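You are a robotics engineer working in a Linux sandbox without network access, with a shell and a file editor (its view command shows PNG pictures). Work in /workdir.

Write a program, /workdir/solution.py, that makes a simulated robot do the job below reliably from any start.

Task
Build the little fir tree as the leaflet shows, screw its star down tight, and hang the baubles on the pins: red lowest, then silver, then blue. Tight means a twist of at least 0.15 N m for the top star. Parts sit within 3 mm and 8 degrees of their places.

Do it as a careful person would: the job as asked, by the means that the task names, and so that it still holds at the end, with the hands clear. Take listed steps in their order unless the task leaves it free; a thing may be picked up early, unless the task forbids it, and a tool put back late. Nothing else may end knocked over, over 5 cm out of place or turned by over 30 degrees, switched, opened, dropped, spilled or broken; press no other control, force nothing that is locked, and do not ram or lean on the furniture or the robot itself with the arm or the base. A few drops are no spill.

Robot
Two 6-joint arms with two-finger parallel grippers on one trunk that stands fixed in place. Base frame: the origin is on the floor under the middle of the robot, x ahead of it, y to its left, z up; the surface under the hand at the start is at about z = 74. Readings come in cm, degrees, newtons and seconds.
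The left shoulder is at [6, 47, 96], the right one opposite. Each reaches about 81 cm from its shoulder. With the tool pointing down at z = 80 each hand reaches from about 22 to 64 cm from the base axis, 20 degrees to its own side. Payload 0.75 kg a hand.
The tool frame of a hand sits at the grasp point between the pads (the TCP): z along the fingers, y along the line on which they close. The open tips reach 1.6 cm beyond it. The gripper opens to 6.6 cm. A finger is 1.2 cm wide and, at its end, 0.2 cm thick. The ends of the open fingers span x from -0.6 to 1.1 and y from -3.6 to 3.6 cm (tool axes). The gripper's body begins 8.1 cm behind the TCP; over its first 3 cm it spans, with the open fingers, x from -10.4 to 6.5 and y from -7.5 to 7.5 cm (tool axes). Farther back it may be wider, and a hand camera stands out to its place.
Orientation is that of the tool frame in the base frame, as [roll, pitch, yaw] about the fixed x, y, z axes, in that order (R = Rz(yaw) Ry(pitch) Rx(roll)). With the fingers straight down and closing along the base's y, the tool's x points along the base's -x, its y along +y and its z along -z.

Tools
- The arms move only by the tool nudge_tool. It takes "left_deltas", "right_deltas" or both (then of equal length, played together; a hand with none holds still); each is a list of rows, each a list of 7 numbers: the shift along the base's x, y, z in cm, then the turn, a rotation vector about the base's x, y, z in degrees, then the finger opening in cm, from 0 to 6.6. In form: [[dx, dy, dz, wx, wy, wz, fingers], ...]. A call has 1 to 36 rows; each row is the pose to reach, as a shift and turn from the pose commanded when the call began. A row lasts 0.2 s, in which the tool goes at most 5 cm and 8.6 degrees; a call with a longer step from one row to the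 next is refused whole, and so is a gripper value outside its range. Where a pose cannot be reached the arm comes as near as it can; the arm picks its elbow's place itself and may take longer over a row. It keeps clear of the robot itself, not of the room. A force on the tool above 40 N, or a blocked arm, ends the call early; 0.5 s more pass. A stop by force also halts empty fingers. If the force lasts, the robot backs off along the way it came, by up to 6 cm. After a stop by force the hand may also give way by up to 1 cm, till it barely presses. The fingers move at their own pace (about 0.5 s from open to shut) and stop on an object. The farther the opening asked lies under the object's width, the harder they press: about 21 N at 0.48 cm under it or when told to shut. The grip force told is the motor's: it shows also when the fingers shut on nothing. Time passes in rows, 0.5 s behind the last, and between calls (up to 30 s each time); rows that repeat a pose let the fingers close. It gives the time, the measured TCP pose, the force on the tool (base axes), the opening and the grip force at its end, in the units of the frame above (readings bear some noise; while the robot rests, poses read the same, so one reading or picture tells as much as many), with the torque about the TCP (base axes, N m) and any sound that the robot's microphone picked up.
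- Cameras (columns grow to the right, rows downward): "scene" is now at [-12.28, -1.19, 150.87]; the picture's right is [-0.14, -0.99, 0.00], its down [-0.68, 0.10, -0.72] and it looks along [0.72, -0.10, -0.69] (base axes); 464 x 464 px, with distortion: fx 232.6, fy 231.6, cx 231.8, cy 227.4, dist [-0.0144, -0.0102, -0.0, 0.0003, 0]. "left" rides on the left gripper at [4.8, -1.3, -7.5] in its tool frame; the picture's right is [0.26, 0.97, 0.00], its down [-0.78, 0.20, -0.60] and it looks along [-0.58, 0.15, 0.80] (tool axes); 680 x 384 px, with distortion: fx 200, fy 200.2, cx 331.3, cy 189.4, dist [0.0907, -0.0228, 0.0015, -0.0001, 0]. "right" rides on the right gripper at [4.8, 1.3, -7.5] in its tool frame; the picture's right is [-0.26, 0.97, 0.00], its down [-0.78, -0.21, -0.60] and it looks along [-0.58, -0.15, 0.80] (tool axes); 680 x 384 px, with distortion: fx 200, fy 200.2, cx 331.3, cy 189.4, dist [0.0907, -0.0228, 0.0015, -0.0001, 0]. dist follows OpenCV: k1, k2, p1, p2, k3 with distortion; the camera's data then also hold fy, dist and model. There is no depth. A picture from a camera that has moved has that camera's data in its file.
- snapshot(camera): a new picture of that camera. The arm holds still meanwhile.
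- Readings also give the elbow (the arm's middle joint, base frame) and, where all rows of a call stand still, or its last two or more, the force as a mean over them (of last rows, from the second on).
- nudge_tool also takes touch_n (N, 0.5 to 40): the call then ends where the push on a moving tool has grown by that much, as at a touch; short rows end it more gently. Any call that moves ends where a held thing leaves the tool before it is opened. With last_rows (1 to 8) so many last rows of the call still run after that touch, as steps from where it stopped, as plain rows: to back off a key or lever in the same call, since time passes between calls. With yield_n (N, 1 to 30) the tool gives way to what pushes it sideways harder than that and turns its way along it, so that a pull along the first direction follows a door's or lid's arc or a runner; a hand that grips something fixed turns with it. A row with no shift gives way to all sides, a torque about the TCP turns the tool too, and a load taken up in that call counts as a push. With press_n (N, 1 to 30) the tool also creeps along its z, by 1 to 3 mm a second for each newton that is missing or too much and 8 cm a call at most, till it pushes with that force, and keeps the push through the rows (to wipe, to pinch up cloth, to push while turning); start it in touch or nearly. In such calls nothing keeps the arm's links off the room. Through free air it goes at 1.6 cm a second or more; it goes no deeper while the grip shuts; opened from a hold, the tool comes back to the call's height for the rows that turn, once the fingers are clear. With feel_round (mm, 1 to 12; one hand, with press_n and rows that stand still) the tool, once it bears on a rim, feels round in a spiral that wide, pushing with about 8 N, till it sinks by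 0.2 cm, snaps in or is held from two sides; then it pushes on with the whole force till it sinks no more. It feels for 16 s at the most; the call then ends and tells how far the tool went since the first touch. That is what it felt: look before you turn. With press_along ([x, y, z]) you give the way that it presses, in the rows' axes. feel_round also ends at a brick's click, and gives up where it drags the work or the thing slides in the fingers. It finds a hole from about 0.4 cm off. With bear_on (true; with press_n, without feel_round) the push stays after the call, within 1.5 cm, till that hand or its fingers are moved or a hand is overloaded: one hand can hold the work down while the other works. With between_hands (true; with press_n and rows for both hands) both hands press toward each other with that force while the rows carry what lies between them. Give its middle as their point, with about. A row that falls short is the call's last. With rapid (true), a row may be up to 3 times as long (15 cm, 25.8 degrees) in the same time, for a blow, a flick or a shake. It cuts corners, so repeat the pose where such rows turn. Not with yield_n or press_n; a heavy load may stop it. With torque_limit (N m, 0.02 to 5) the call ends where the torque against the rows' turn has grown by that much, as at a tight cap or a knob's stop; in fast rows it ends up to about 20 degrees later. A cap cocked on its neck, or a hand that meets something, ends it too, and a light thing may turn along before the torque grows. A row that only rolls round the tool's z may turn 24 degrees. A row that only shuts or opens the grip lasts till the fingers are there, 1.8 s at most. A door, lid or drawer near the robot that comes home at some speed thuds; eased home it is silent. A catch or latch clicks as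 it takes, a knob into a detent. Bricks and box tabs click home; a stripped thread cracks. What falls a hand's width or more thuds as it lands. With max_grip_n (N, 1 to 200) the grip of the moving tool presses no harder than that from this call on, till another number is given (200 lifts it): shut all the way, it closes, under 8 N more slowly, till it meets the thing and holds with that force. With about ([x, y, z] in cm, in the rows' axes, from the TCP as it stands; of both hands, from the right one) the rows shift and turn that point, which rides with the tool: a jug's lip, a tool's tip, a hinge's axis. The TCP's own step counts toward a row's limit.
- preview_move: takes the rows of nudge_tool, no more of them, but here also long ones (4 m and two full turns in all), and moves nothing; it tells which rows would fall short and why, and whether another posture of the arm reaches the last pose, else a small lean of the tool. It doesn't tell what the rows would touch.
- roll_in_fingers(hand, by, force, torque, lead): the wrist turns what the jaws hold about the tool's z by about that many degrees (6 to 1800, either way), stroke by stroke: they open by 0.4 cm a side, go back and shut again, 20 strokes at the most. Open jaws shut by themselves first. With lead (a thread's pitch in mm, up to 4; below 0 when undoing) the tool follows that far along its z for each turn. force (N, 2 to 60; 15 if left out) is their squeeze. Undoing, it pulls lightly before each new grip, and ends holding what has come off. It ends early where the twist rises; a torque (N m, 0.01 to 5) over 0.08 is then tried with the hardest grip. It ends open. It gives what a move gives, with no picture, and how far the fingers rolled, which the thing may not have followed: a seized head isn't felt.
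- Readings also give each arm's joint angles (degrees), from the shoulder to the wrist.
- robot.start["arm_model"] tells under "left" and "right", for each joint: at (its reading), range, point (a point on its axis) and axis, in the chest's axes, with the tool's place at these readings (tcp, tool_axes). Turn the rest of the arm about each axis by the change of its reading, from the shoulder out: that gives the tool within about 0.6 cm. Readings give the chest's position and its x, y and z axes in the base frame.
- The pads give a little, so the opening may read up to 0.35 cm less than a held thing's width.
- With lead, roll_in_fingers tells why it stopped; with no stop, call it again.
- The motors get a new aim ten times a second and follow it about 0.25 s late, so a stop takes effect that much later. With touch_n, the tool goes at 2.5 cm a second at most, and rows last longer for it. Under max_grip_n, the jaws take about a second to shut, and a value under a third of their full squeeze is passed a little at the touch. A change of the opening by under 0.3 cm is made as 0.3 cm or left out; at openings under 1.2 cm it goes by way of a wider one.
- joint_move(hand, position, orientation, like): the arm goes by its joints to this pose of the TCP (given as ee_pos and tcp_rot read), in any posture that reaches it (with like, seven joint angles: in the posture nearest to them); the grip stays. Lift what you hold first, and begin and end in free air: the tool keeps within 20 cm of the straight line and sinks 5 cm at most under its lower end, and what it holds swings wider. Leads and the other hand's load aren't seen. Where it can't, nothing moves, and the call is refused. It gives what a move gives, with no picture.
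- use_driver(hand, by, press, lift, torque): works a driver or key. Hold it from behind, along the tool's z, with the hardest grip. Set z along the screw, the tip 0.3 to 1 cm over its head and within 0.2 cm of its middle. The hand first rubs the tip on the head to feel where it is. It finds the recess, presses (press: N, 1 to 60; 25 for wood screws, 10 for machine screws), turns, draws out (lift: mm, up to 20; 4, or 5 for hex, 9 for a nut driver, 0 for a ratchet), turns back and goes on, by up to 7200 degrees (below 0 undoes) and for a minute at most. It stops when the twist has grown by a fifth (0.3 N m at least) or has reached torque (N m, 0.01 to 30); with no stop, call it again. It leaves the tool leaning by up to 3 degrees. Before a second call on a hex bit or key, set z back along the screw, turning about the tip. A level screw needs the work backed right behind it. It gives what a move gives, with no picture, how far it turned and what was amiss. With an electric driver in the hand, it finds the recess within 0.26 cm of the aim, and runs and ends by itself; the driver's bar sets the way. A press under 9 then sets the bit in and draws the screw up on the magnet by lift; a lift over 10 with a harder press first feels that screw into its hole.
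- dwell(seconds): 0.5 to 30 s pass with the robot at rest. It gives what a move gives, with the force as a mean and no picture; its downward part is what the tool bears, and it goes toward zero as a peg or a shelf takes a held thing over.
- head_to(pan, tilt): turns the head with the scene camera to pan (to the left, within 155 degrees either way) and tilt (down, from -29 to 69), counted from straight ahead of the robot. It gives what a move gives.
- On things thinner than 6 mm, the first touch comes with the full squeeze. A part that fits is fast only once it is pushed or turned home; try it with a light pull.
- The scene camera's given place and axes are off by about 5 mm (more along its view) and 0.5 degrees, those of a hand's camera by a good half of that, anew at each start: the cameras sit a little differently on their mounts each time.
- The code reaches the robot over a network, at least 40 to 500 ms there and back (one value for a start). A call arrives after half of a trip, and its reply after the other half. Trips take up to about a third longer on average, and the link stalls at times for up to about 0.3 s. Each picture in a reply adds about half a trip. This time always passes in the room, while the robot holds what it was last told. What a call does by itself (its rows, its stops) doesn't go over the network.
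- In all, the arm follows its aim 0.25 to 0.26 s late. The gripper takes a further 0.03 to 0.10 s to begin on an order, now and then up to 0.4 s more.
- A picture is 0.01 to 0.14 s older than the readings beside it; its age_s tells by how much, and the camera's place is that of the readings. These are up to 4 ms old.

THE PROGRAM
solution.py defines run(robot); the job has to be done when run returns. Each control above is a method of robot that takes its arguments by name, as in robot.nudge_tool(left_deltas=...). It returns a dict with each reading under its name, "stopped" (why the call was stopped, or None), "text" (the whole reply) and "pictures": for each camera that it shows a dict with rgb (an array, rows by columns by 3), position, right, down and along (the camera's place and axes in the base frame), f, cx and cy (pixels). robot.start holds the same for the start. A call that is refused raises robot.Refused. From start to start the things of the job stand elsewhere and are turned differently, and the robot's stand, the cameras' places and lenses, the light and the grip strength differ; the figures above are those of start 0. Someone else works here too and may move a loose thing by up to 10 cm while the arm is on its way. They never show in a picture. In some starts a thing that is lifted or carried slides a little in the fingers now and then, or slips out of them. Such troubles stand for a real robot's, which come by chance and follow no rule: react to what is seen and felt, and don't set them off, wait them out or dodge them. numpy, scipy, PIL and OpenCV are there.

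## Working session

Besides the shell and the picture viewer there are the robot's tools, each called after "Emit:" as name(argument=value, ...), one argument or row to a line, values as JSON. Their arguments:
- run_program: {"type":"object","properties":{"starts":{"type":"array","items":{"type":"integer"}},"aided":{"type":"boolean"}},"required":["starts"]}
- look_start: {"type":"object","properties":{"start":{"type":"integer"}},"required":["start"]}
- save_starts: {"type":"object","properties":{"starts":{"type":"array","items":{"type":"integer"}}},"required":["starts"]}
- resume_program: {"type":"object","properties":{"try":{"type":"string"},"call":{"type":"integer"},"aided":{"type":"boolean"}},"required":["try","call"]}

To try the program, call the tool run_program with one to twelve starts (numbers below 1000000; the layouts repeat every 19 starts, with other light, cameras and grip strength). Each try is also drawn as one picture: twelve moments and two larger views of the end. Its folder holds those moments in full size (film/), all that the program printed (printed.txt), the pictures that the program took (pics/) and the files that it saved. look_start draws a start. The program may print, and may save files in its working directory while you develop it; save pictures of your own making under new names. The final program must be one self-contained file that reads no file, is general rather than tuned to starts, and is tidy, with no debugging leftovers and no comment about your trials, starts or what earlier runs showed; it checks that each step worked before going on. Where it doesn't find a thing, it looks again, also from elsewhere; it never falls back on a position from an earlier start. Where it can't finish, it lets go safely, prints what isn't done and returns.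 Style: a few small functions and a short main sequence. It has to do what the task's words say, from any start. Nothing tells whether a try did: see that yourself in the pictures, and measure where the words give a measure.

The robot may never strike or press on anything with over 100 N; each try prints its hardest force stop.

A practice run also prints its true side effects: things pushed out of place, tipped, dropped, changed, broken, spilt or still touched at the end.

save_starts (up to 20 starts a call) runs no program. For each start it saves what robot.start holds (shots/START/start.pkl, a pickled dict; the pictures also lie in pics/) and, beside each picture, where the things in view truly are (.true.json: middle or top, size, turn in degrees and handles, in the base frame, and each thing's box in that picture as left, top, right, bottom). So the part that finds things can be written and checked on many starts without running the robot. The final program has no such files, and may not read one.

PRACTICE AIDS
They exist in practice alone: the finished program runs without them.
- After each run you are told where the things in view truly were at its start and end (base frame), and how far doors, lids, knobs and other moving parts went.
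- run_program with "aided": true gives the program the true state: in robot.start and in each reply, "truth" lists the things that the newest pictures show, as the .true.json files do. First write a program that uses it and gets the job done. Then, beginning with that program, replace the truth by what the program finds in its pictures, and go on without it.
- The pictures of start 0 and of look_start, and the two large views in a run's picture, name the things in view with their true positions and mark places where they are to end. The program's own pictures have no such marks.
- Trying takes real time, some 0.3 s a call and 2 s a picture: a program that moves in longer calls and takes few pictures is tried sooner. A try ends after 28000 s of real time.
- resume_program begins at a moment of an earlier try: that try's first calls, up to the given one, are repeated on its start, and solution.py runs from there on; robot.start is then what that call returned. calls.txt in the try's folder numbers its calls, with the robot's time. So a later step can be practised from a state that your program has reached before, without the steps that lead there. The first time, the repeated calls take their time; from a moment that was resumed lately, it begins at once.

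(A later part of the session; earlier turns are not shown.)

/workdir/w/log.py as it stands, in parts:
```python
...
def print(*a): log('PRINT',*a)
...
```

Emit:
run_program(
  starts=[96,97,98,99,100,101,102,103],
)

```text
start 96: the program ran to its end; ended at 2267 s after 921 calls; force stops 0; side effects: none; picture: runs/036_start96/film.png
truly, at the start (base frame, cm): tree stand middle [43.0, 5.2, 83.9], turned -147.0 degrees; trunk sleeve middle [60.7, -26.6, 75.7], turned -78.0 degrees; longest bough middle [43.1, 34.6, 76.2], turned -92.0 degrees; spacer bead middle [52.1, -30.5, 75.7], turned -116.0 degrees; long bough middle [54.1, 34.2, 76.2], turned -92.0 degrees; spacer bead middle [31.4, -22.2, 75.7], turned -89.0 degrees; medium bough middle [37.6, 34.8, 76.2], turned -92.0 degrees; spacer bead middle [50.1, -38.6, 75.7], turned -147.0 degrees; short bough middle [48.6, 34.4, 76.1], turned -92.0 degrees; spacer bead middle [43.2, -39.3, 75.7], turned 41.0 degrees; shortest bough middle [32.1, 35.0, 76.1], turned -92.0 degrees; red ring bauble middle [52.5, -12.9, 75.0], turned 136.0 degrees; red ring bauble middle [30.1, -31.1, 77.1], turned -16.0 degrees; silver ring bauble middle [36.7, -18.1, 77.1], turned 93.0 degrees; silver ring bauble middle [36.0, -42.7, 77.1], turned 73.0 degrees; blue ring bauble middle [36.3, -36.9, 76.5], turned 152.0 degrees
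truly, at the end (base frame, cm): tree stand middle [36.7, 4.9, 83.9], turned 90.0 degrees; trunk sleeve middle [36.7, 5.0, 79.3], turned -71.0 degrees; longest bough middle [36.7, 4.9, 81.2], turned 179.0 degrees; long bough middle [36.7, 4.9, 84.0], turned 90.0 degrees; medium bough middle [36.7, 4.9, 86.8], turned -1.0 degrees; short bough middle [36.7, 4.9, 89.5], turned 88.0 degrees; shortest bough middle [36.7, 4.9, 92.3], turned -4.0 degrees; red ring bauble middle [26.1, 5.0, 79.2], turned 179.0 degrees; silver ring bauble middle [36.7, -4.1, 82.0], turned 90.0 degrees; silver ring bauble middle [36.6, 13.9, 82.0], turned -90.0 degrees; blue ring bauble middle [44.1, 4.9, 84.8], turned 179.0 degrees; blue ring bauble middle [29.3, 5.0, 84.9], turned -1.0 degrees; top star middle [36.7, 4.9, 95.3], turned 71.0 degrees; parts board middle [43.1, 34.6, 74.8], turned -92.0 degrees; parts board middle [44.4, -31.0, 74.8], turned -90.0 degrees
The tree is built and decorated.

start 97: the program ran to its end; ended at 1974 s after 878 calls; force stops 0; side effects: none; picture: runs/036_start97/film.png
truly, at the start (base frame, cm): tree stand middle [36.2, 5.9, 83.9], turned 58.0 degrees; trunk sleeve middle [57.8, -18.1, 75.8], turned 85.0 degrees; longest bough middle [43.5, 30.8, 76.2], turned -84.0 degrees; spacer bead middle [45.3, -26.8, 75.7], turned -159.0 degrees; long bough middle [54.4, 32.0, 76.2], turned -84.0 degrees; spacer bead middle [44.8, -43.0, 75.7], turned 101.0 degrees; medium bough middle [38.0, 30.2, 76.2], turned -84.0 degrees; spacer bead middle [38.4, -25.4, 75.7], turned 132.0 degrees; short bough middle [48.9, 31.4, 76.1], turned -84.0 degrees; spacer bead middle [60.5, -44.4, 75.3], turned -90.0 degrees; shortest bough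 middle [32.5, 29.6, 76.1], turned -84.0 degrees; red ring bauble middle [31.8, -26.7, 77.1], turned 38.0 degrees; red ring bauble middle [49.2, -13.9, 75.0], turned -133.0 degrees; silver ring bauble middle [64.1, -37.6, 74.9], turned -177.0 degrees; silver ring bauble middle [41.9, -18.8, 77.1], turned 23.0 degrees; blue ring bauble middle [30.1, -31.6, 77.1], turned -150.0 degrees
truly, at the end (base frame, cm): tree stand middle [35.8, 4.0, 83.9], turned -40.0 degrees; trunk sleeve middle [35.8, 3.9, 79.3], turned -12.0 degrees; longest bough middle [35.8, 4.0, 81.2], turned -130.0 degrees; spacer bead middle [35.8, 4.0, 85.3], turned -126.0 degrees; long bough middle [35.8, 4.0, 84.0], turned 140.0 degrees; spacer bead middle [35.8, 4.0, 88.1], turned -42.0 degrees; medium bough middle [35.8, 4.0, 86.8], turned -130.0 degrees; spacer bead middle [35.8, 4.0, 82.5], turned 104.0 degrees; short bough middle [35.8, 4.0, 89.5], turned 139.0 degrees; spacer bead middle [35.8, 4.0, 90.9], turned 137.0 degrees; shortest bough middle [35.8, 4.0, 92.3], turned -133.0 degrees; red ring bauble middle [42.6, 12.1, 79.2], turned -130.0 degrees; red ring bauble middle [29.0, -4.1, 79.2], turned 50.0 degrees; silver ring bauble middle [28.9, 9.8, 82.0], turned -40.0 degrees; silver ring bauble middle [42.7, -1.8, 82.0], turned 140.0 degrees; blue ring bauble middle [40.5, 9.7, 84.9], turned -130.0 degrees
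The tree is built and decorated.

start 98: the program ran to its end; ended at 2681 s after 1104 calls; force stops 0; side effects: none; picture: runs/036_start98/film.png
truly, at the start (base frame, cm): tree stand middle [43.0, 9.9, 83.9], turned 0.0 degrees; trunk sleeve middle [40.1, -5.1, 75.5], turned -5.0 degrees; longest bough middle [42.7, 35.2, 76.2], turned -99.0 degrees; spacer bead middle [47.4, -28.6, 75.7], turned -70.0 degrees; long bough middle [53.5, 33.4, 76.2], turned -99.0 degrees; spacer bead middle [44.9, -13.6, 75.7], turned 85.0 degrees; medium bough middle [38.8, 43.2, 76.0], turned 86.0 degrees; spacer bead middle [29.8, -27.3, 75.7], turned 150.0 degrees; short bough middle [48.1, 34.3, 76.1], turned -99.0 degrees; spacer bead middle [31.6, -34.9, 75.3], turned 7.0 degrees; shortest bough middle [31.8, 36.9, 76.1], turned -99.0 degrees; red ring bauble middle [29.8, -18.4, 77.1], turned 149.0 degrees; red ring bauble middle [51.6, -33.8, 77.1], turned 177.0 degrees; silver ring bauble middle [37.9, -34.0, 77.1], turned -49.0 degrees; silver ring bauble middle [46.3, -33.1, 77.1], turned -8.0 degrees; blue ring bauble middle [59.5, -21.2, 77.1], turned -180.0 degrees
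truly, at the end (base frame, cm): tree stand middle [37.9, 7.6, 83.9], turned 1.0 degrees; trunk sleeve middle [37.9, 7.6, 79.3], turned -135.0 degrees; longest bough middle [37.9, 7.6, 81.2], turned -179.0 degrees; spacer bead middle [37.9, 7.6, 88.1], turned 102.0 degrees; long bough middle [37.9, 7.6, 84.0], turned -89.0 degrees; spacer bead middle [37.9, 7.6, 82.5], turned 63.0 degrees; medium bough middle [37.9, 7.6, 86.8], turned -180.0 degrees; spacer bead middle [37.9, 7.6, 85.3], turned 89.0 degrees; short bough middle [37.9, 7.6, 89.5], turned -91.0 degrees; shortest bough middle [37.9, 7.6, 92.3], turned 177.0 degrees; red ring bauble middle [27.3, 7.4, 79.2], turned 1.0 degrees; silver ring bauble middle [38.0, -1.4, 82.0], turned 91.0 degrees; silver ring bauble middle [37.7, 16.6, 82.0], turned 91.0 degrees; blue ring bauble middle [30.5, 7.6, 84.8], turned 0.0 degrees; top star middle [37.9, 7.6, 95.3], turned -100.0 degrees; parts board middle [42.7, 35.2, 74.8], turned -99.0 degrees
the bead does not go onto the post
no room to place the bead
the star is not where it was
the star is not where it was
no star was in sight
no star was in sight
no room to take the star over
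The tree is built and decorated.

start 99: the program ran to its end; ended at 2269 s after 974 calls; force stops 0; side effects: none; picture: runs/036_start99/film.png
truly, at the start (base frame, cm): tree stand middle [44.6, 9.4, 83.9], turned 158.0 degrees; trunk sleeve middle [55.6, -16.8, 76.1], turned -11.0 degrees; longest bough middle [46.4, 33.6, 76.2], turned -93.0 degrees; spacer bead middle [43.6, -11.5, 75.3], turned 118.0 degrees; long bough middle [60.9, 31.3, 75.4], turned -92.0 degrees; spacer bead middle [57.6, -30.7, 75.7], turned 48.0 degrees; medium bough middle [41.0, 41.1, 76.0], turned 85.0 degrees; spacer bead middle [66.1, -28.5, 75.2], turned -89.0 degrees; short bough middle [51.9, 33.4, 76.1], turned -93.0 degrees; spacer bead middle [59.3, -38.3, 75.7], turned -88.0 degrees; shortest bough middle [35.4, 34.2, 76.1], turned -93.0 degrees; red ring bauble middle [29.6, -35.8, 74.9], turned 82.0 degrees; red ring bauble middle [52.3, -20.3, 75.7], turned 175.0 degrees; silver ring bauble middle [39.5, -24.5, 77.5], turned -76.0 degrees; silver ring bauble middle [63.3, -34.3, 77.1], turned 7.0 degrees; blue ring bauble middle [39.8, -36.2, 77.1], turned 19.0 degrees
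truly, at the end (base frame, cm): tree stand middle [40.0, 7.6, 83.9], turned -41.0 degrees; trunk sleeve middle [39.9, 7.6, 79.3], turned -77.0 degrees; longest bough middle [40.0, 7.6, 81.2], turned 137.0 degrees; long bough middle [40.0, 7.6, 84.0], turned 47.0 degrees; spacer bead middle [40.0, 7.6, 85.3], turned -63.0 degrees; medium bough middle [40.0, 7.6, 86.8], turned -42.0 degrees; short bough middle [40.0, 7.6, 89.5], turned 47.0 degrees; shortest bough middle [39.9, 7.6, 92.3], turned 135.0 degrees; red ring bauble middle [47.7, 0.4, 79.2], turned 137.0 degrees; red ring bauble middle [32.2, 14.8, 79.2], turned -43.0 degrees; silver ring bauble middle [46.1, 14.2, 82.0], turned -133.0 degrees; silver ring bauble middle [33.9, 1.0, 82.0], turned 47.0 degrees; blue ring bauble middle [34.5, 12.5, 84.9], turned -42.0 degrees; blue ring bauble middle [45.5, 2.7, 84.9], turned 138.0 degrees; top star middle [40.0, 7.6, 95.3], turned 43.0 degrees; parts board middle [46.4, 33.6, 74.8], turned -93.0 degrees
the stand is not where it was set
the left hand missed the star
no room to take the star over
the star sits badly in the hand
the star is not where it was
The tree is built and decorated.

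start 100: the program ran to its end; ended at 2408 s after 933 calls; force stops 0; side effects: none; picture: runs/036_start100/film.png
truly, at the start (base frame, cm): tree stand middle [44.6, 3.1, 83.9], turned 85.0 degrees; trunk sleeve middle [31.3, -33.3, 76.1], turned -1.0 degrees; longest bough middle [43.2, 33.0, 76.2], turned -90.0 degrees; long bough middle [58.8, 36.9, 75.3], turned 69.0 degrees; medium bough middle [37.7, 33.0, 76.2], turned -90.0 degrees; spacer bead middle [45.7, -44.7, 75.7], turned -60.0 degrees; short bough middle [48.7, 33.0, 76.1], turned -90.0 degrees; spacer bead middle [51.9, -37.5, 75.7], turned -98.0 degrees; shortest bough middle [32.2, 33.0, 76.1], turned -90.0 degrees; red ring bauble middle [65.0, -34.3, 74.9], turned -8.0 degrees; red ring bauble middle [45.6, -37.3, 77.1], turned 31.0 degrees; silver ring bauble middle [54.2, -24.7, 77.1], turned 13.0 degrees; silver ring bauble middle [64.7, -26.4, 75.1], turned 93.0 degrees; blue ring bauble middle [39.5, -25.8, 76.1], turned 88.0 degrees; blue ring bauble middle [51.4, -43.5, 77.1], turned -1.0 degrees; top star middle [36.0, -44.4, 75.7], turned -17.0 degrees
truly, at the end (base frame, cm): tree stand middle [35.6, 6.7, 83.9], turned -89.0 degrees; trunk sleeve middle [35.6, 6.7, 79.3], turned 55.0 degrees; longest bough middle [35.6, 6.7, 81.2], turned -180.0 degrees; long bough middle [35.6, 6.7, 84.0], turned 93.0 degrees; spacer bead middle [35.6, 6.7, 90.9], turned 129.0 degrees; medium bough middle [35.6, 6.7, 86.8], turned -180.0 degrees; short bough middle [35.6, 6.7, 89.5], turned -92.0 degrees; shortest bough middle [35.6, 6.7, 92.3], turned 176.0 degrees; red ring bauble middle [25.0, 6.6, 79.2], turned 0.0 degrees; silver ring bauble middle [36.1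, -2.3, 82.1], turned 93.0 degrees; silver ring bauble middle [35.0, 15.7, 82.1], turned -87.0 degrees; blue ring bauble middle [28.2, 6.7, 84.8], turned 0.0 degrees; top star middle [35.6, 6.7, 95.3], turned 71.0 degrees; parts board middle [43.2, 33.0, 74.8], turned -90.0 degrees; parts board middle [44.9, -33.7, 74.8], turned -88.0 degrees
The tree is built and decorated.

start 101: the program ran to its end; ended at 2485 s after 1029 calls; force stops 0; side effects: none; picture: runs/036_start101/film.png
truly, at the start (base frame, cm): tree stand middle [49.3, 3.6, 83.9], turned 36.0 degrees; trunk sleeve middle [48.5, -42.4, 76.1], turned -132.0 degrees; longest bough middle [44.0, 34.3, 76.2], turned -89.0 degrees; spacer bead middle [39.6, -48.2, 74.9], turned 121.0 degrees; long bough middle [59.8, 39.7, 75.1], turned -88.0 degrees; spacer bead middle [37.1, -19.1, 75.7], turned -26.0 degrees; medium bough middle [38.5, 34.2, 76.2], turned -89.0 degrees; spacer bead middle [27.5, -15.3, 74.9], turned -130.0 degrees; short bough middle [49.5, 34.3, 76.1], turned -89.0 degrees; spacer bead middle [58.7, -24.9, 75.7], turned 162.0 degrees; shortest bough middle [33.0, 34.1, 76.1], turned -89.0 degrees; red ring bauble middle [36.2, -30.2, 76.1], turned -95.0 degrees; red ring bauble middle [44.2, -29.5, 77.1], turned -90.0 degrees; silver ring bauble middle [26.3, -23.6, 74.9], turned 6.0 degrees; silver ring bauble middle [48.9, -35.6, 77.1], turned -47.0 degrees; blue ring bauble middle [30.4, -30.6, 77.1], turned -135.0 degrees
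truly, at the end (base frame, cm): tree stand middle [36.8, 4.9, 83.9], turned -91.0 degrees; trunk sleeve middle [36.8, 4.9, 79.3], turned 90.0 degrees; longest bough middle [36.8, 5.0, 81.2], turned 179.0 degrees; long bough middle [36.8, 5.0, 84.0], turned 89.0 degrees; spacer bead middle [36.8, 5.0, 85.3], turned -5.0 degrees; medium bough middle [36.8, 5.0, 86.8], turned 179.0 degrees; spacer bead middle [36.8, 5.0, 82.5], turned 10.0 degrees; short bough middle [36.8, 5.0, 89.5], turned 87.0 degrees; shortest bough middle [36.8, 4.9, 92.3], turned 174.0 degrees; red ring bauble middle [26.2, 5.1, 79.2], turned 179.0 degrees; silver ring bauble middle [36.6, -4.0, 82.0], turned 89.0 degrees; silver ring bauble middle [37.0, 14.0, 82.0], turned -91.0 degrees; blue ring bauble middle [29.4, 5.1, 84.8], turned -1.0 degrees; top star middle [36.8, 4.9, 95.3], turned 70.0 degrees; parts board middle [44.5, -31.0, 74.8], turned -90.0 degrees; parts board middle [44.1, 34.3, 74.8], turned -90.0 degrees
there was no room to pick the long bough up
the left arm stopped in row 5 (left hand): the held thing left the tool; the commanded pose is now the measured one
no room to take the star over
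the star sits badly in the hand
the star sits badly in the hand
The tree is built and decorated.

start 102: the program ran to its end; ended at 2660 s after 1105 calls; force stops 0; side effects: none; picture: runs/036_start102/film.png
truly, at the start (base frame, cm): tree stand middle [50.0, -1.7, 83.9], turned -129.0 degrees; trunk sleeve middle [47.0, -18.0, 75.7], turned -107.0 degrees; longest bough middle [43.4, 33.9, 76.2], turned -92.0 degrees; spacer bead middle [28.5, -21.8, 75.7], turned 136.0 degrees; long bough middle [58.1, 41.6, 75.4], turned 91.0 degrees; spacer bead middle [53.2, -17.0, 75.3], turned -2.0 degrees; medium bough middle [37.9, 34.1, 76.2], turned -92.0 degrees; spacer bead middle [40.4, -21.1, 75.7], turned -56.0 degrees; short bough middle [48.9, 33.8, 76.1], turned -92.0 degrees; spacer bead middle [61.7, -28.4, 74.9], turned -145.0 degrees; shortest bough middle [32.4, 34.3, 76.1], turned -92.0 degrees; red ring bauble middle [37.1, -23.0, 76.2], turned -87.0 degrees; red ring bauble middle [48.4, -43.5, 77.1], turned -47.0 degrees; silver ring bauble middle [31.3, -41.9, 77.1], turned -11.0 degrees; silver ring bauble middle [62.8, -34.4, 74.9], turned -12.0 degrees; blue ring bauble middle [37.2, -27.9, 76.4], turned -91.0 degrees
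truly, at the end (base frame, cm): tree stand middle [35.9, 5.9, 83.9], turned -60.0 degrees; trunk sleeve middle [35.8, 5.9, 79.3], turned -26.0 degrees; longest bough middle [35.8, 5.9, 81.2], turned 30.0 degrees; spacer bead middle [35.9, 5.9, 85.3], turned -108.0 degrees; long bough middle [35.9, 5.9, 84.0], turned -60.0 degrees; medium bough middle [35.9, 5.9, 86.8], turned 30.0 degrees; short bough middle [35.9, 5.8, 89.5], turned 118.0 degrees; shortest bough middle [35.9, 5.9, 92.3], turned 26.0 degrees; red ring bauble middle [45.1, 11.1, 79.2], turned -150.0 degrees; red ring bauble middle [26.6, 0.6, 79.2], turned 30.0 degrees; silver ring bauble middle [31.4, 13.7, 82.0], turned 120.0 degrees; silver ring bauble middle [40.4, -1.9, 82.0], turned -60.0 degrees; blue ring bauble middle [42.3, 9.5, 84.9], turned 30.0 degrees; blue ring bauble middle [29.4, 2.2, 84.9], turned -150.0 degrees; top star middle [35.9, 5.9, 95.3], turned 118.0 degrees; parts board middle [42.6, -32.3, 74.8], turned -89.0 degrees
the longest bough does not go onto the post
the blue bauble is not where it was
the ring of the blue bauble missed the pin
no room to place the blue bauble
the blue bauble is not where it was
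the ring of the blue bauble missed the pin
The tree is built and decorated.

start 103: the program ran to its end; ended at 2630 s after 954 calls; force stops 0; side effects: none; picture: runs/036_start103/film.png
truly, at the start (base frame, cm): tree stand middle [46.7, -3.4, 83.9], turned -160.0 degrees; trunk sleeve middle [40.6, -43.4, 76.1], turned 99.0 degrees; longest bough middle [44.4, 31.9, 76.2], turned -84.0 degrees; spacer bead middle [52.9, -30.2, 75.7], turned 35.0 degrees; long bough middle [58.4, 38.5, 75.4], turned 113.0 degrees; spacer bead middle [57.3, -30.8, 75.7], turned -2.0 degrees; medium bough middle [38.9, 31.3, 76.2], turned -84.0 degrees; spacer bead middle [59.2, -21.3, 75.7], turned 77.0 degrees; short bough middle [49.9, 32.4, 76.1], turned -84.0 degrees; spacer bead middle [54.7, -15.3, 74.9], turned -79.0 degrees; shortest bough middle [33.4, 30.7, 76.1], turned -84.0 degrees; red ring bauble middle [47.8, -28.0, 75.7], turned -153.0 degrees; red ring bauble middle [35.0, -13.7, 75.1], turned 0.0 degrees; silver ring bauble middle [55.4, -40.5, 77.1], turned 147.0 degrees; silver ring bauble middle [44.3, -14.8, 75.0], turned -125.0 degrees; blue ring bauble middle [32.5, -44.2, 77.1], turned -15.0 degrees
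truly, at the end (base frame, cm): tree stand middle [39.6, 6.2, 83.9], turned 90.0 degrees; trunk sleeve middle [39.6, 6.2, 79.3], turned -44.0 degrees; longest bough middle [39.5, 6.2, 81.2], turned -180.0 degrees; long bough middle [39.6, 6.2, 84.0], turned -90.0 degrees; medium bough middle [39.6, 6.2, 86.8], turned 179.0 degrees; spacer bead middle [39.5, 6.3, 85.3], turned -72.0 degrees; short bough middle [39.6, 6.2, 89.5], turned 87.0 degrees; spacer bead middle [39.6, 6.3, 82.5], turned 159.0 degrees; shortest bough middle [39.6, 6.2, 92.3], turned 175.0 degrees; red ring bauble middle [28.9, 6.2, 79.2], turned -180.0 degrees; silver ring bauble middle [39.6, 15.2, 82.0], turned -90.0 degrees; silver ring bauble middle [39.5, -2.8, 82.0], turned 90.0 degrees; blue ring bauble middle [32.2, 6.3, 84.8], turned -1.0 degrees; top star middle [39.6, 6.2, 95.3], turned -115.0 degrees; parts board middle [45.3, -32.6, 74.8], turned -89.0 degrees; parts board middle [44.5, 31.9, 74.8], turned -84.0 degrees
The tree is built and decorated.
```

```bash
cd /workdir; ls runs/036_start98 runs/036_start98/film; ls runs/036_start98/pics | wc -l; head -5 runs/036_start98/calls.txt | cut -c1-300; cat w/tl.py w/sheet.py
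```

```text
runs/036_start98:
calls.txt
film
film.png
pics
printed.txt
solution.py

runs/036_start98/film:
00_0s.png
01_46s.png
02_119s.png
03_213s.png
04_337s.png
05_682s.png
06_846s.png
07_1163s.png
08_1436s.png
09_1778s.png
10_2432s.png
11_2681s.png
742
1 1.8 s joint_move
2 3.5 s joint_move
3 3.7 s snapshot
4 7.3 s nudge_tool
5 7.5 s snapshot
"tl.py run:firstcall:lastcall ... -> w/a.png (tiles by call number, read from the log order)"
import sys,numpy as np,cv2,re
T=[]
for a in sys.argv[1:]:
    d,lo,hi=a.split(':'); t=list(np.load(f'/workdir/runs/{d}/tiles.npz',allow_pickle=True)['t'])
    calls=[]; last=2; nv=2
    L=[l.split() for l in open(f'/workdir/runs/{d}/log.txt') if re.match(r'\d+ \d+s',l)]
    try: calls=list(np.load(f'/workdir/runs/{d}/tiles.npz',allow_pickle=True)['c'])
    except KeyError:
        cross=False
        for k,l in enumerate(L):
            w=l[2]; n={'refit':1,'held':1,'tree':1,'height':1,'hangs':1,'star':1,'cross':2}.get(w,0)
            if w=='bough':
                n=4 if L[k-1][2]=='cross' or (L[k-1][2]=='hangs' and L[k-1][3]=='False' and L[k+1][2]=='hangs') else 2
            calls+=[int(l[0])]*n
        print(len(calls),len(t))
    T+=[x for x,c in zip(t,calls) if int(lo)<=c<=int(hi)]
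T=[cv2.imdecode(np.asarray(t,np.uint8),1) for t in T]; c=min(8,len(T)); W=np.zeros((200*((len(T)+c-1)//c),200*c,3),np.uint8)
for k,t in enumerate(T): W[200*(k//c):200*(k//c)+200,200*(k%c):200*(k%c)+200]=t
cv2.imwrite('/workdir/w/a.png',W[...,::-1]); print(len(T))
import sys,glob
from PIL import Image, ImageDraw
# usage: sheet.py out cols scale files...
out,cols,sc=sys.argv[1],int(sys.argv[2]),float(sys.argv[3]); fs=sys.argv[4:]
crop=None
if fs[0].startswith('crop='): crop=tuple(int(x) for x in fs[0][5:].split(',')); fs=fs[1:]
ims=[]
for f in fs:
    m=Image.open(f).convert('RGB')
    if crop: m=m.crop(crop)
    m=m.resize((int(m.width*sc),int(m.height*sc)),Image.BICUBIC); ImageDraw.Draw(m).text((3,3),f.split('/')[-1][:-4],fill=(255,255,0)); ims.append(m)
w=max(m.width for m in ims); h=max(m.height for m in ims)
W=Image.new('RGB',(w*cols,h*((len(ims)+cols-1)//cols)))
for i,m in enumerate(ims): W.paste(m,(w*(i%cols),h*(i//cols)))
W.save(out)
```

View /workdir/runs/036_start98/film.png

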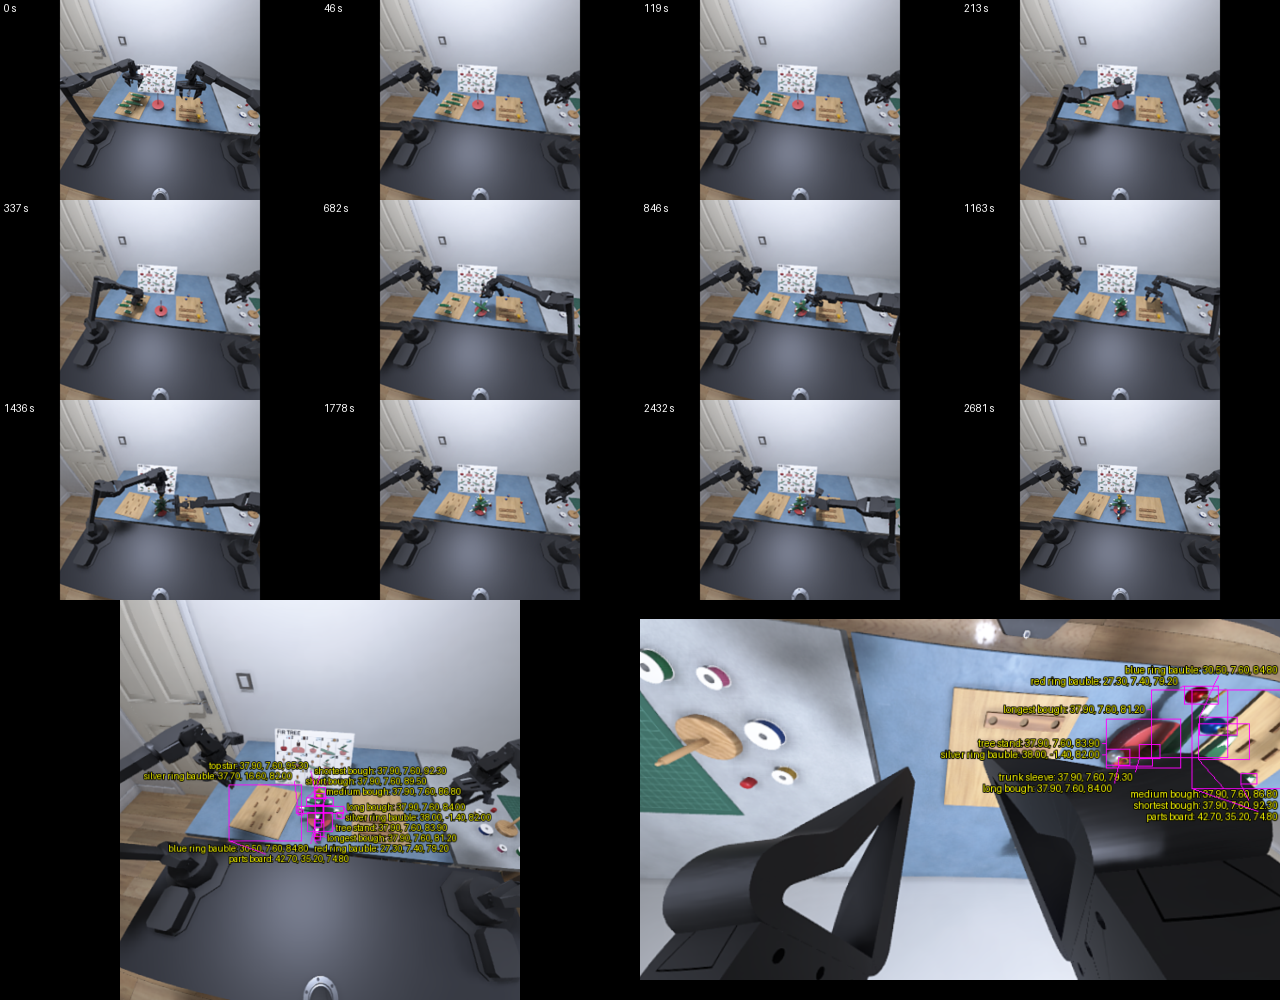

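```bash
cd /workdir; cat > w/ends.py <<'E'
"ends.py RUN starts... -> w/a.png: the final scene crop and the last close-ups of every run"
import sys,glob,json,numpy as np,cv2
rows=[]
for s in sys.argv[2:]:
    d=f'/workdir/runs/{sys.argv[1]}_start{s}'
    f=sorted(glob.glob(d+'/film/*.png'))[-1]; m=cv2.imread(f); h=m.shape[0]
    row=[cv2.resize(m[int(.38*h):int(.66*h),int(.34*h):int(.62*h)],(200,200),interpolation=cv2.INTER_CUBIC)]
    ps=sorted(glob.glob(d+'/pics/*.png'),key=lambda p:int(p.split('/')[-1].split('_')[0]))[-12:][1::2]
    for p in ps: row.append(cv2.resize(cv2.imread(p)[:,110:570],(240,200),interpolation=cv2.INTER_AREA))
    r=np.hstack(row); cv2.putText(r,s,(3,18),0,.6,(0,255,255),2); rows.append(r)
cv2.imwrite('/workdir/w/a.png',np.vstack(rows))
E
python w/ends.py 036 96 97 98 99 100 101 102 103; ls runs/036_start98/pics | sed -n '1,8p'; grep -v "snapshot\|nudge_tool$" runs/036_start98/calls.txt | head
```

```text
000_left.json
000_left.png
000_right.json
000_right.png
000_scene.json
000_scene.png
003_scene.json
003_scene.png
1 1.8 s joint_move
2 3.5 s joint_move
620 1402.2 s joint_move
622 1407.7 s joint_move
```

View /workdir/w/a.png

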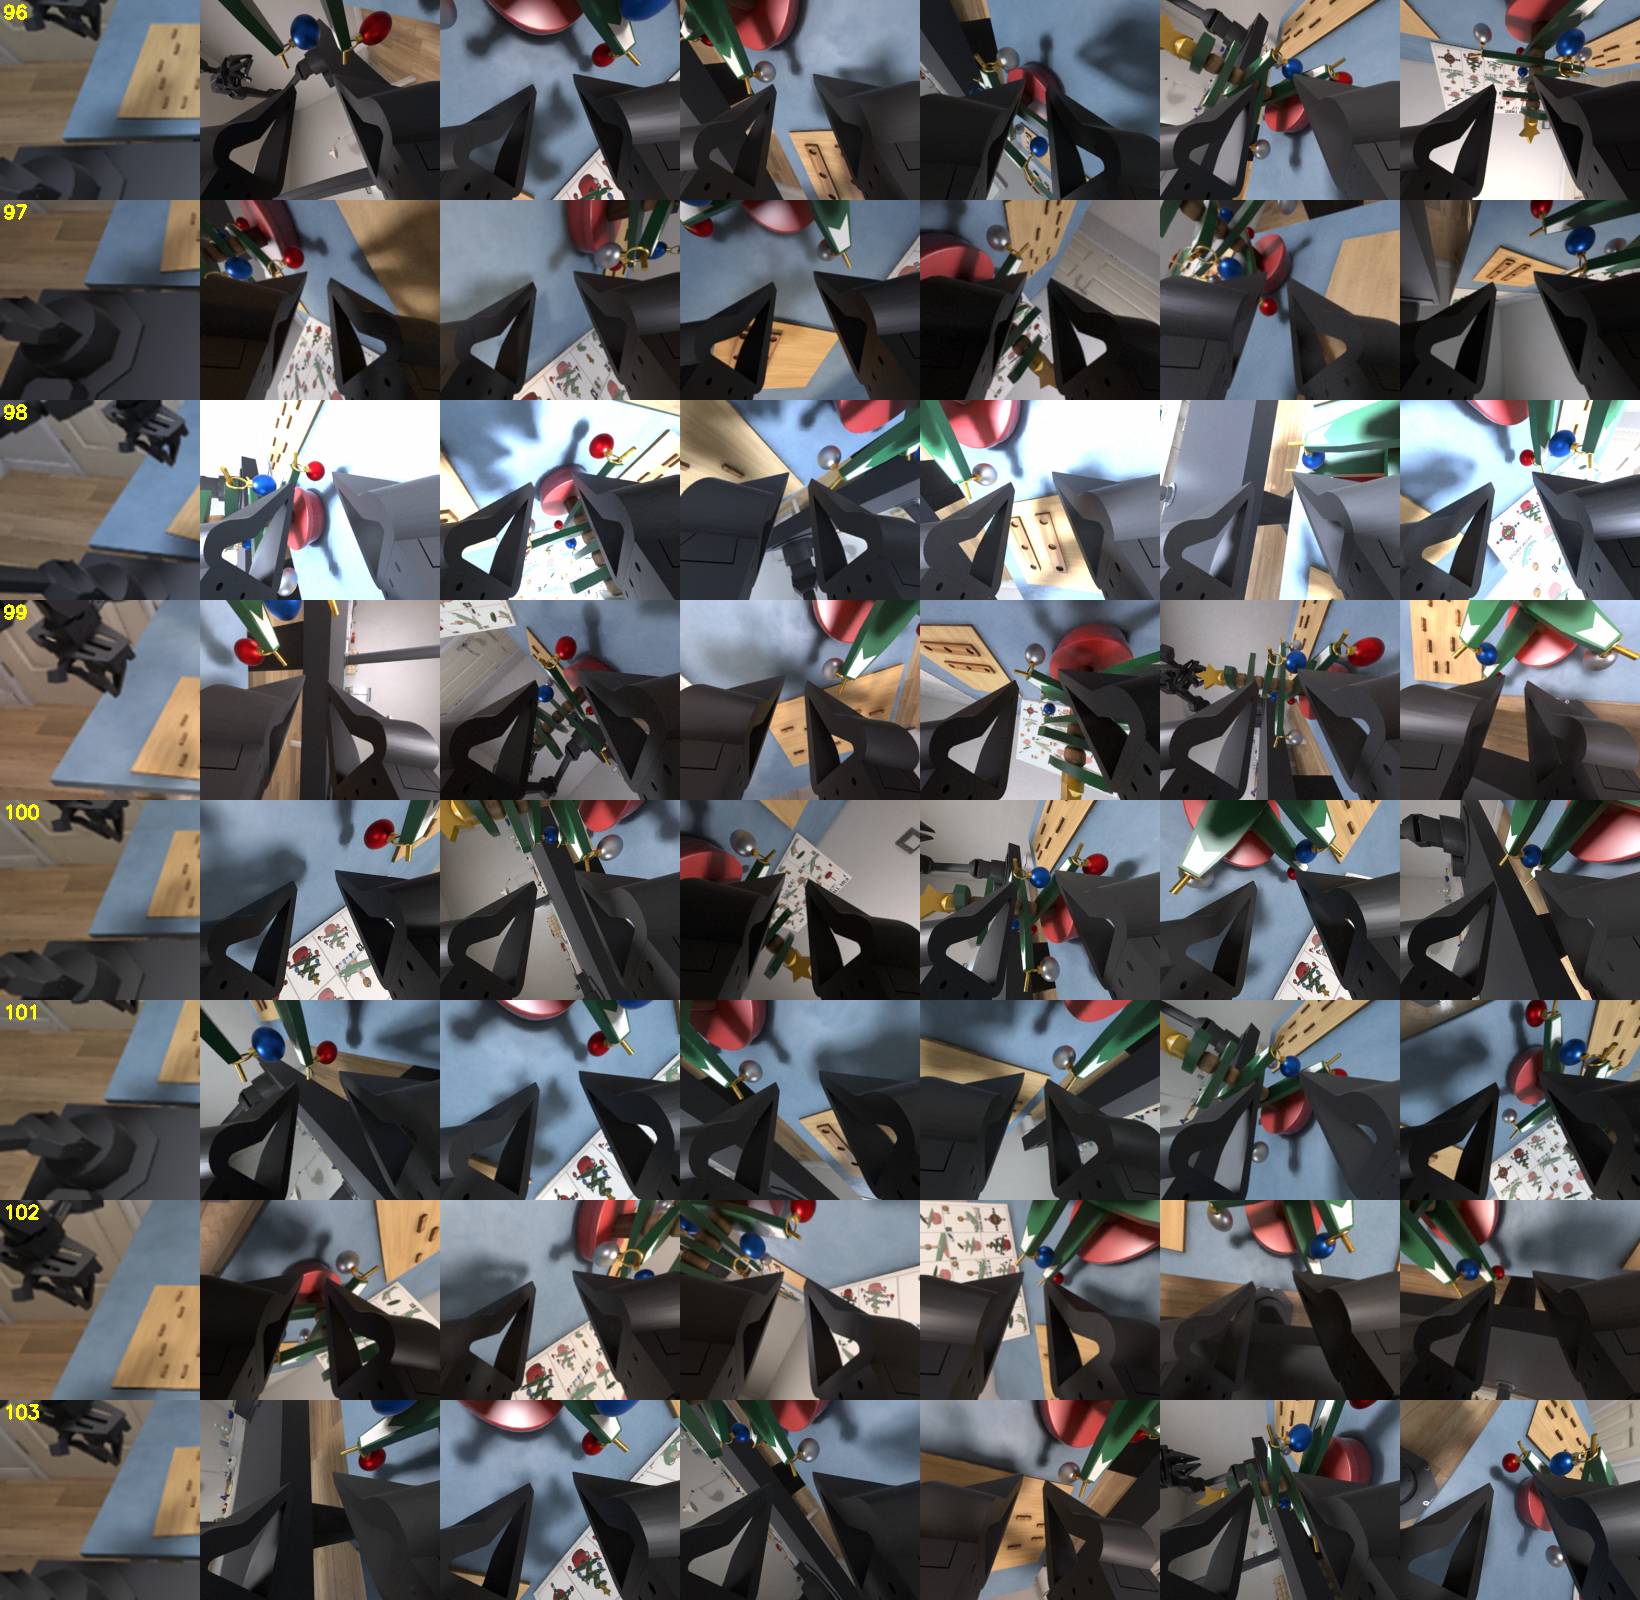

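```bash
cd /workdir; cat > w/range.py <<'E'
"range.py RUN_startS first last [cols] -> w/a.png"
import sys,glob,numpy as np,cv2
d='/workdir/runs/'+sys.argv[1]; lo,hi=map(int,sys.argv[2:4]); c=int(sys.argv[4]) if len(sys.argv)>4 else 7
ps=[p for p in sorted(glob.glob(d+'/pics/*.png'),key=lambda p:int(p.split('/')[-1].split('_')[0])) if lo<=int(p.split('/')[-1].split('_')[0])<=hi]
W=np.zeros((190*((len(ps)+c-1)//c),230*c,3),np.uint8)
for k,p in enumerate(ps):
    m=cv2.imread(p); m=cv2.resize(m[:330,130:530] if m.shape[1]>500 else m,(230,190),interpolation=cv2.INTER_AREA); cv2.putText(m,p.split('/')[-1][:-4],(3,185),0,.5,(0,255,255),1)
    W[190*(k//c):190*(k//c)+190,230*(k%c):230*(k%c)+230]=m
cv2.imwrite('/workdir/w/a.png',W); print(len(ps))
E
python w/range.py 036_start99 440 560
```

```text
39
```

View /workdir/w/a.png

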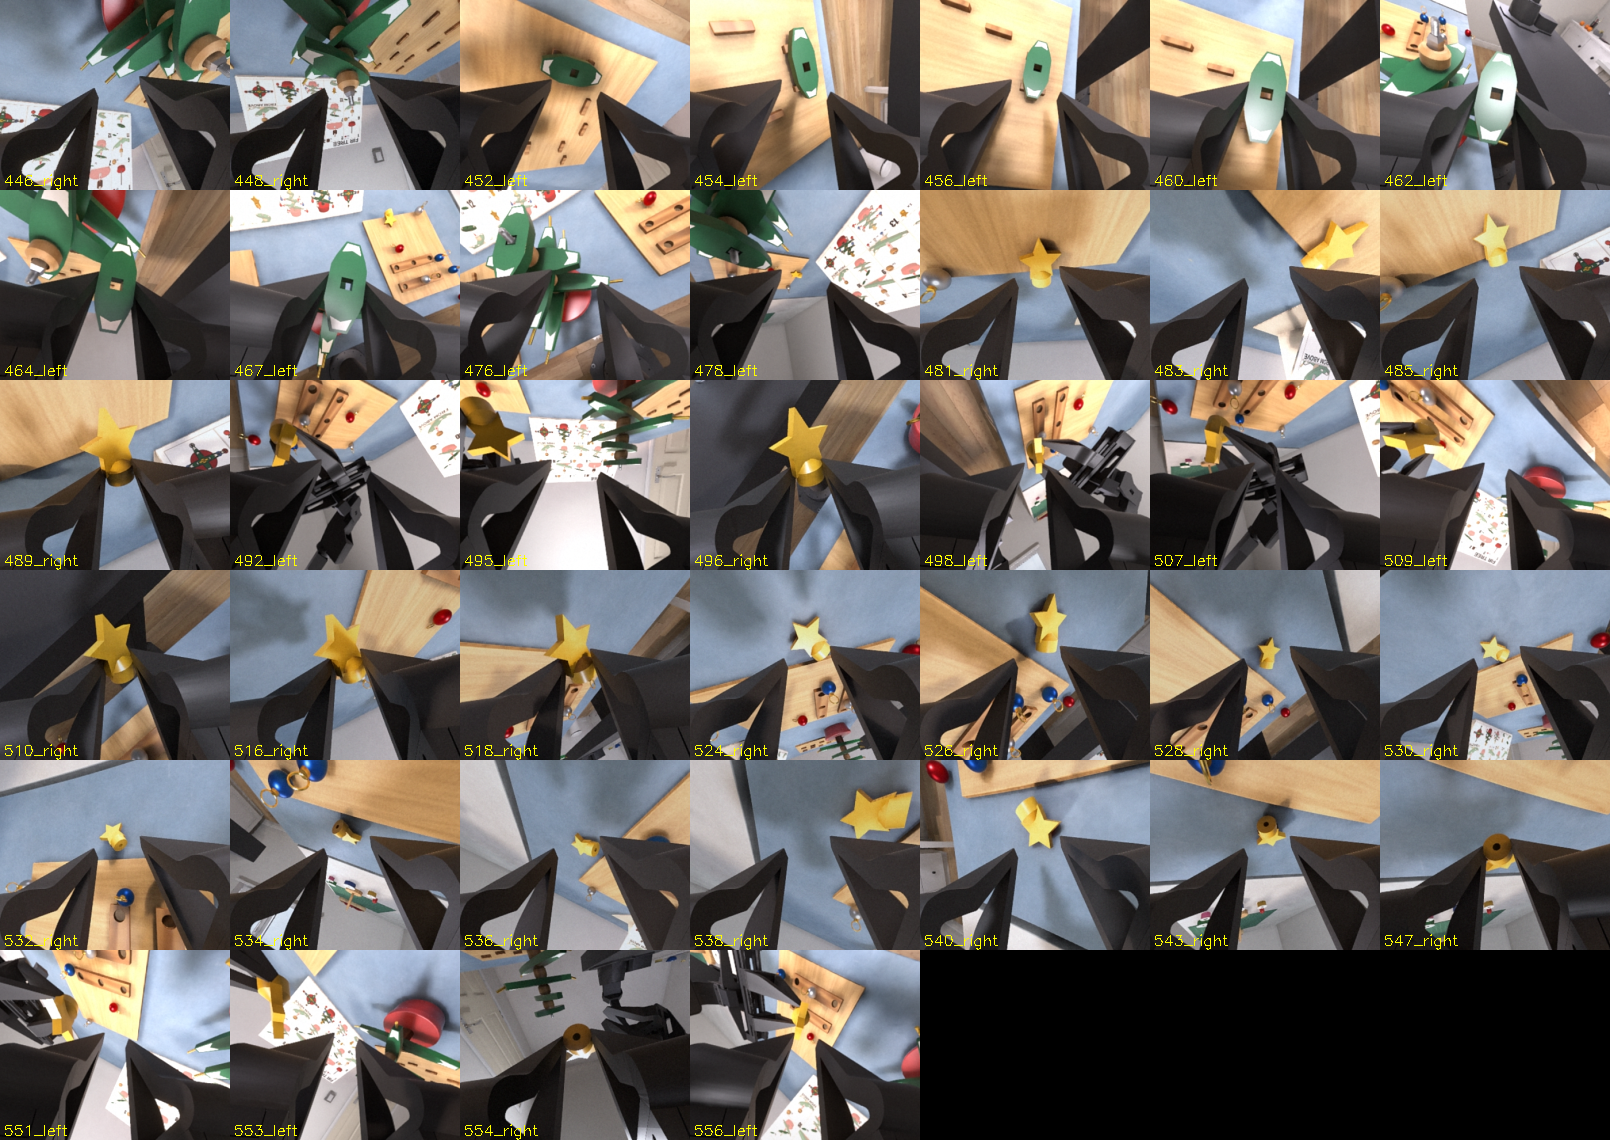

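```bash
cd /workdir; grep -n joint_move runs/036_start101/calls.txt; python w/range.py 036_start101 470 610; cp w/a.png w/b.png; python w/range.py 036_start98 500 660 8
```

```text
1:1 1.6 s joint_move
2:2 3.4 s joint_move
417:417 946.2 s joint_move
455:455 1027.0 s joint_move
41
75
```

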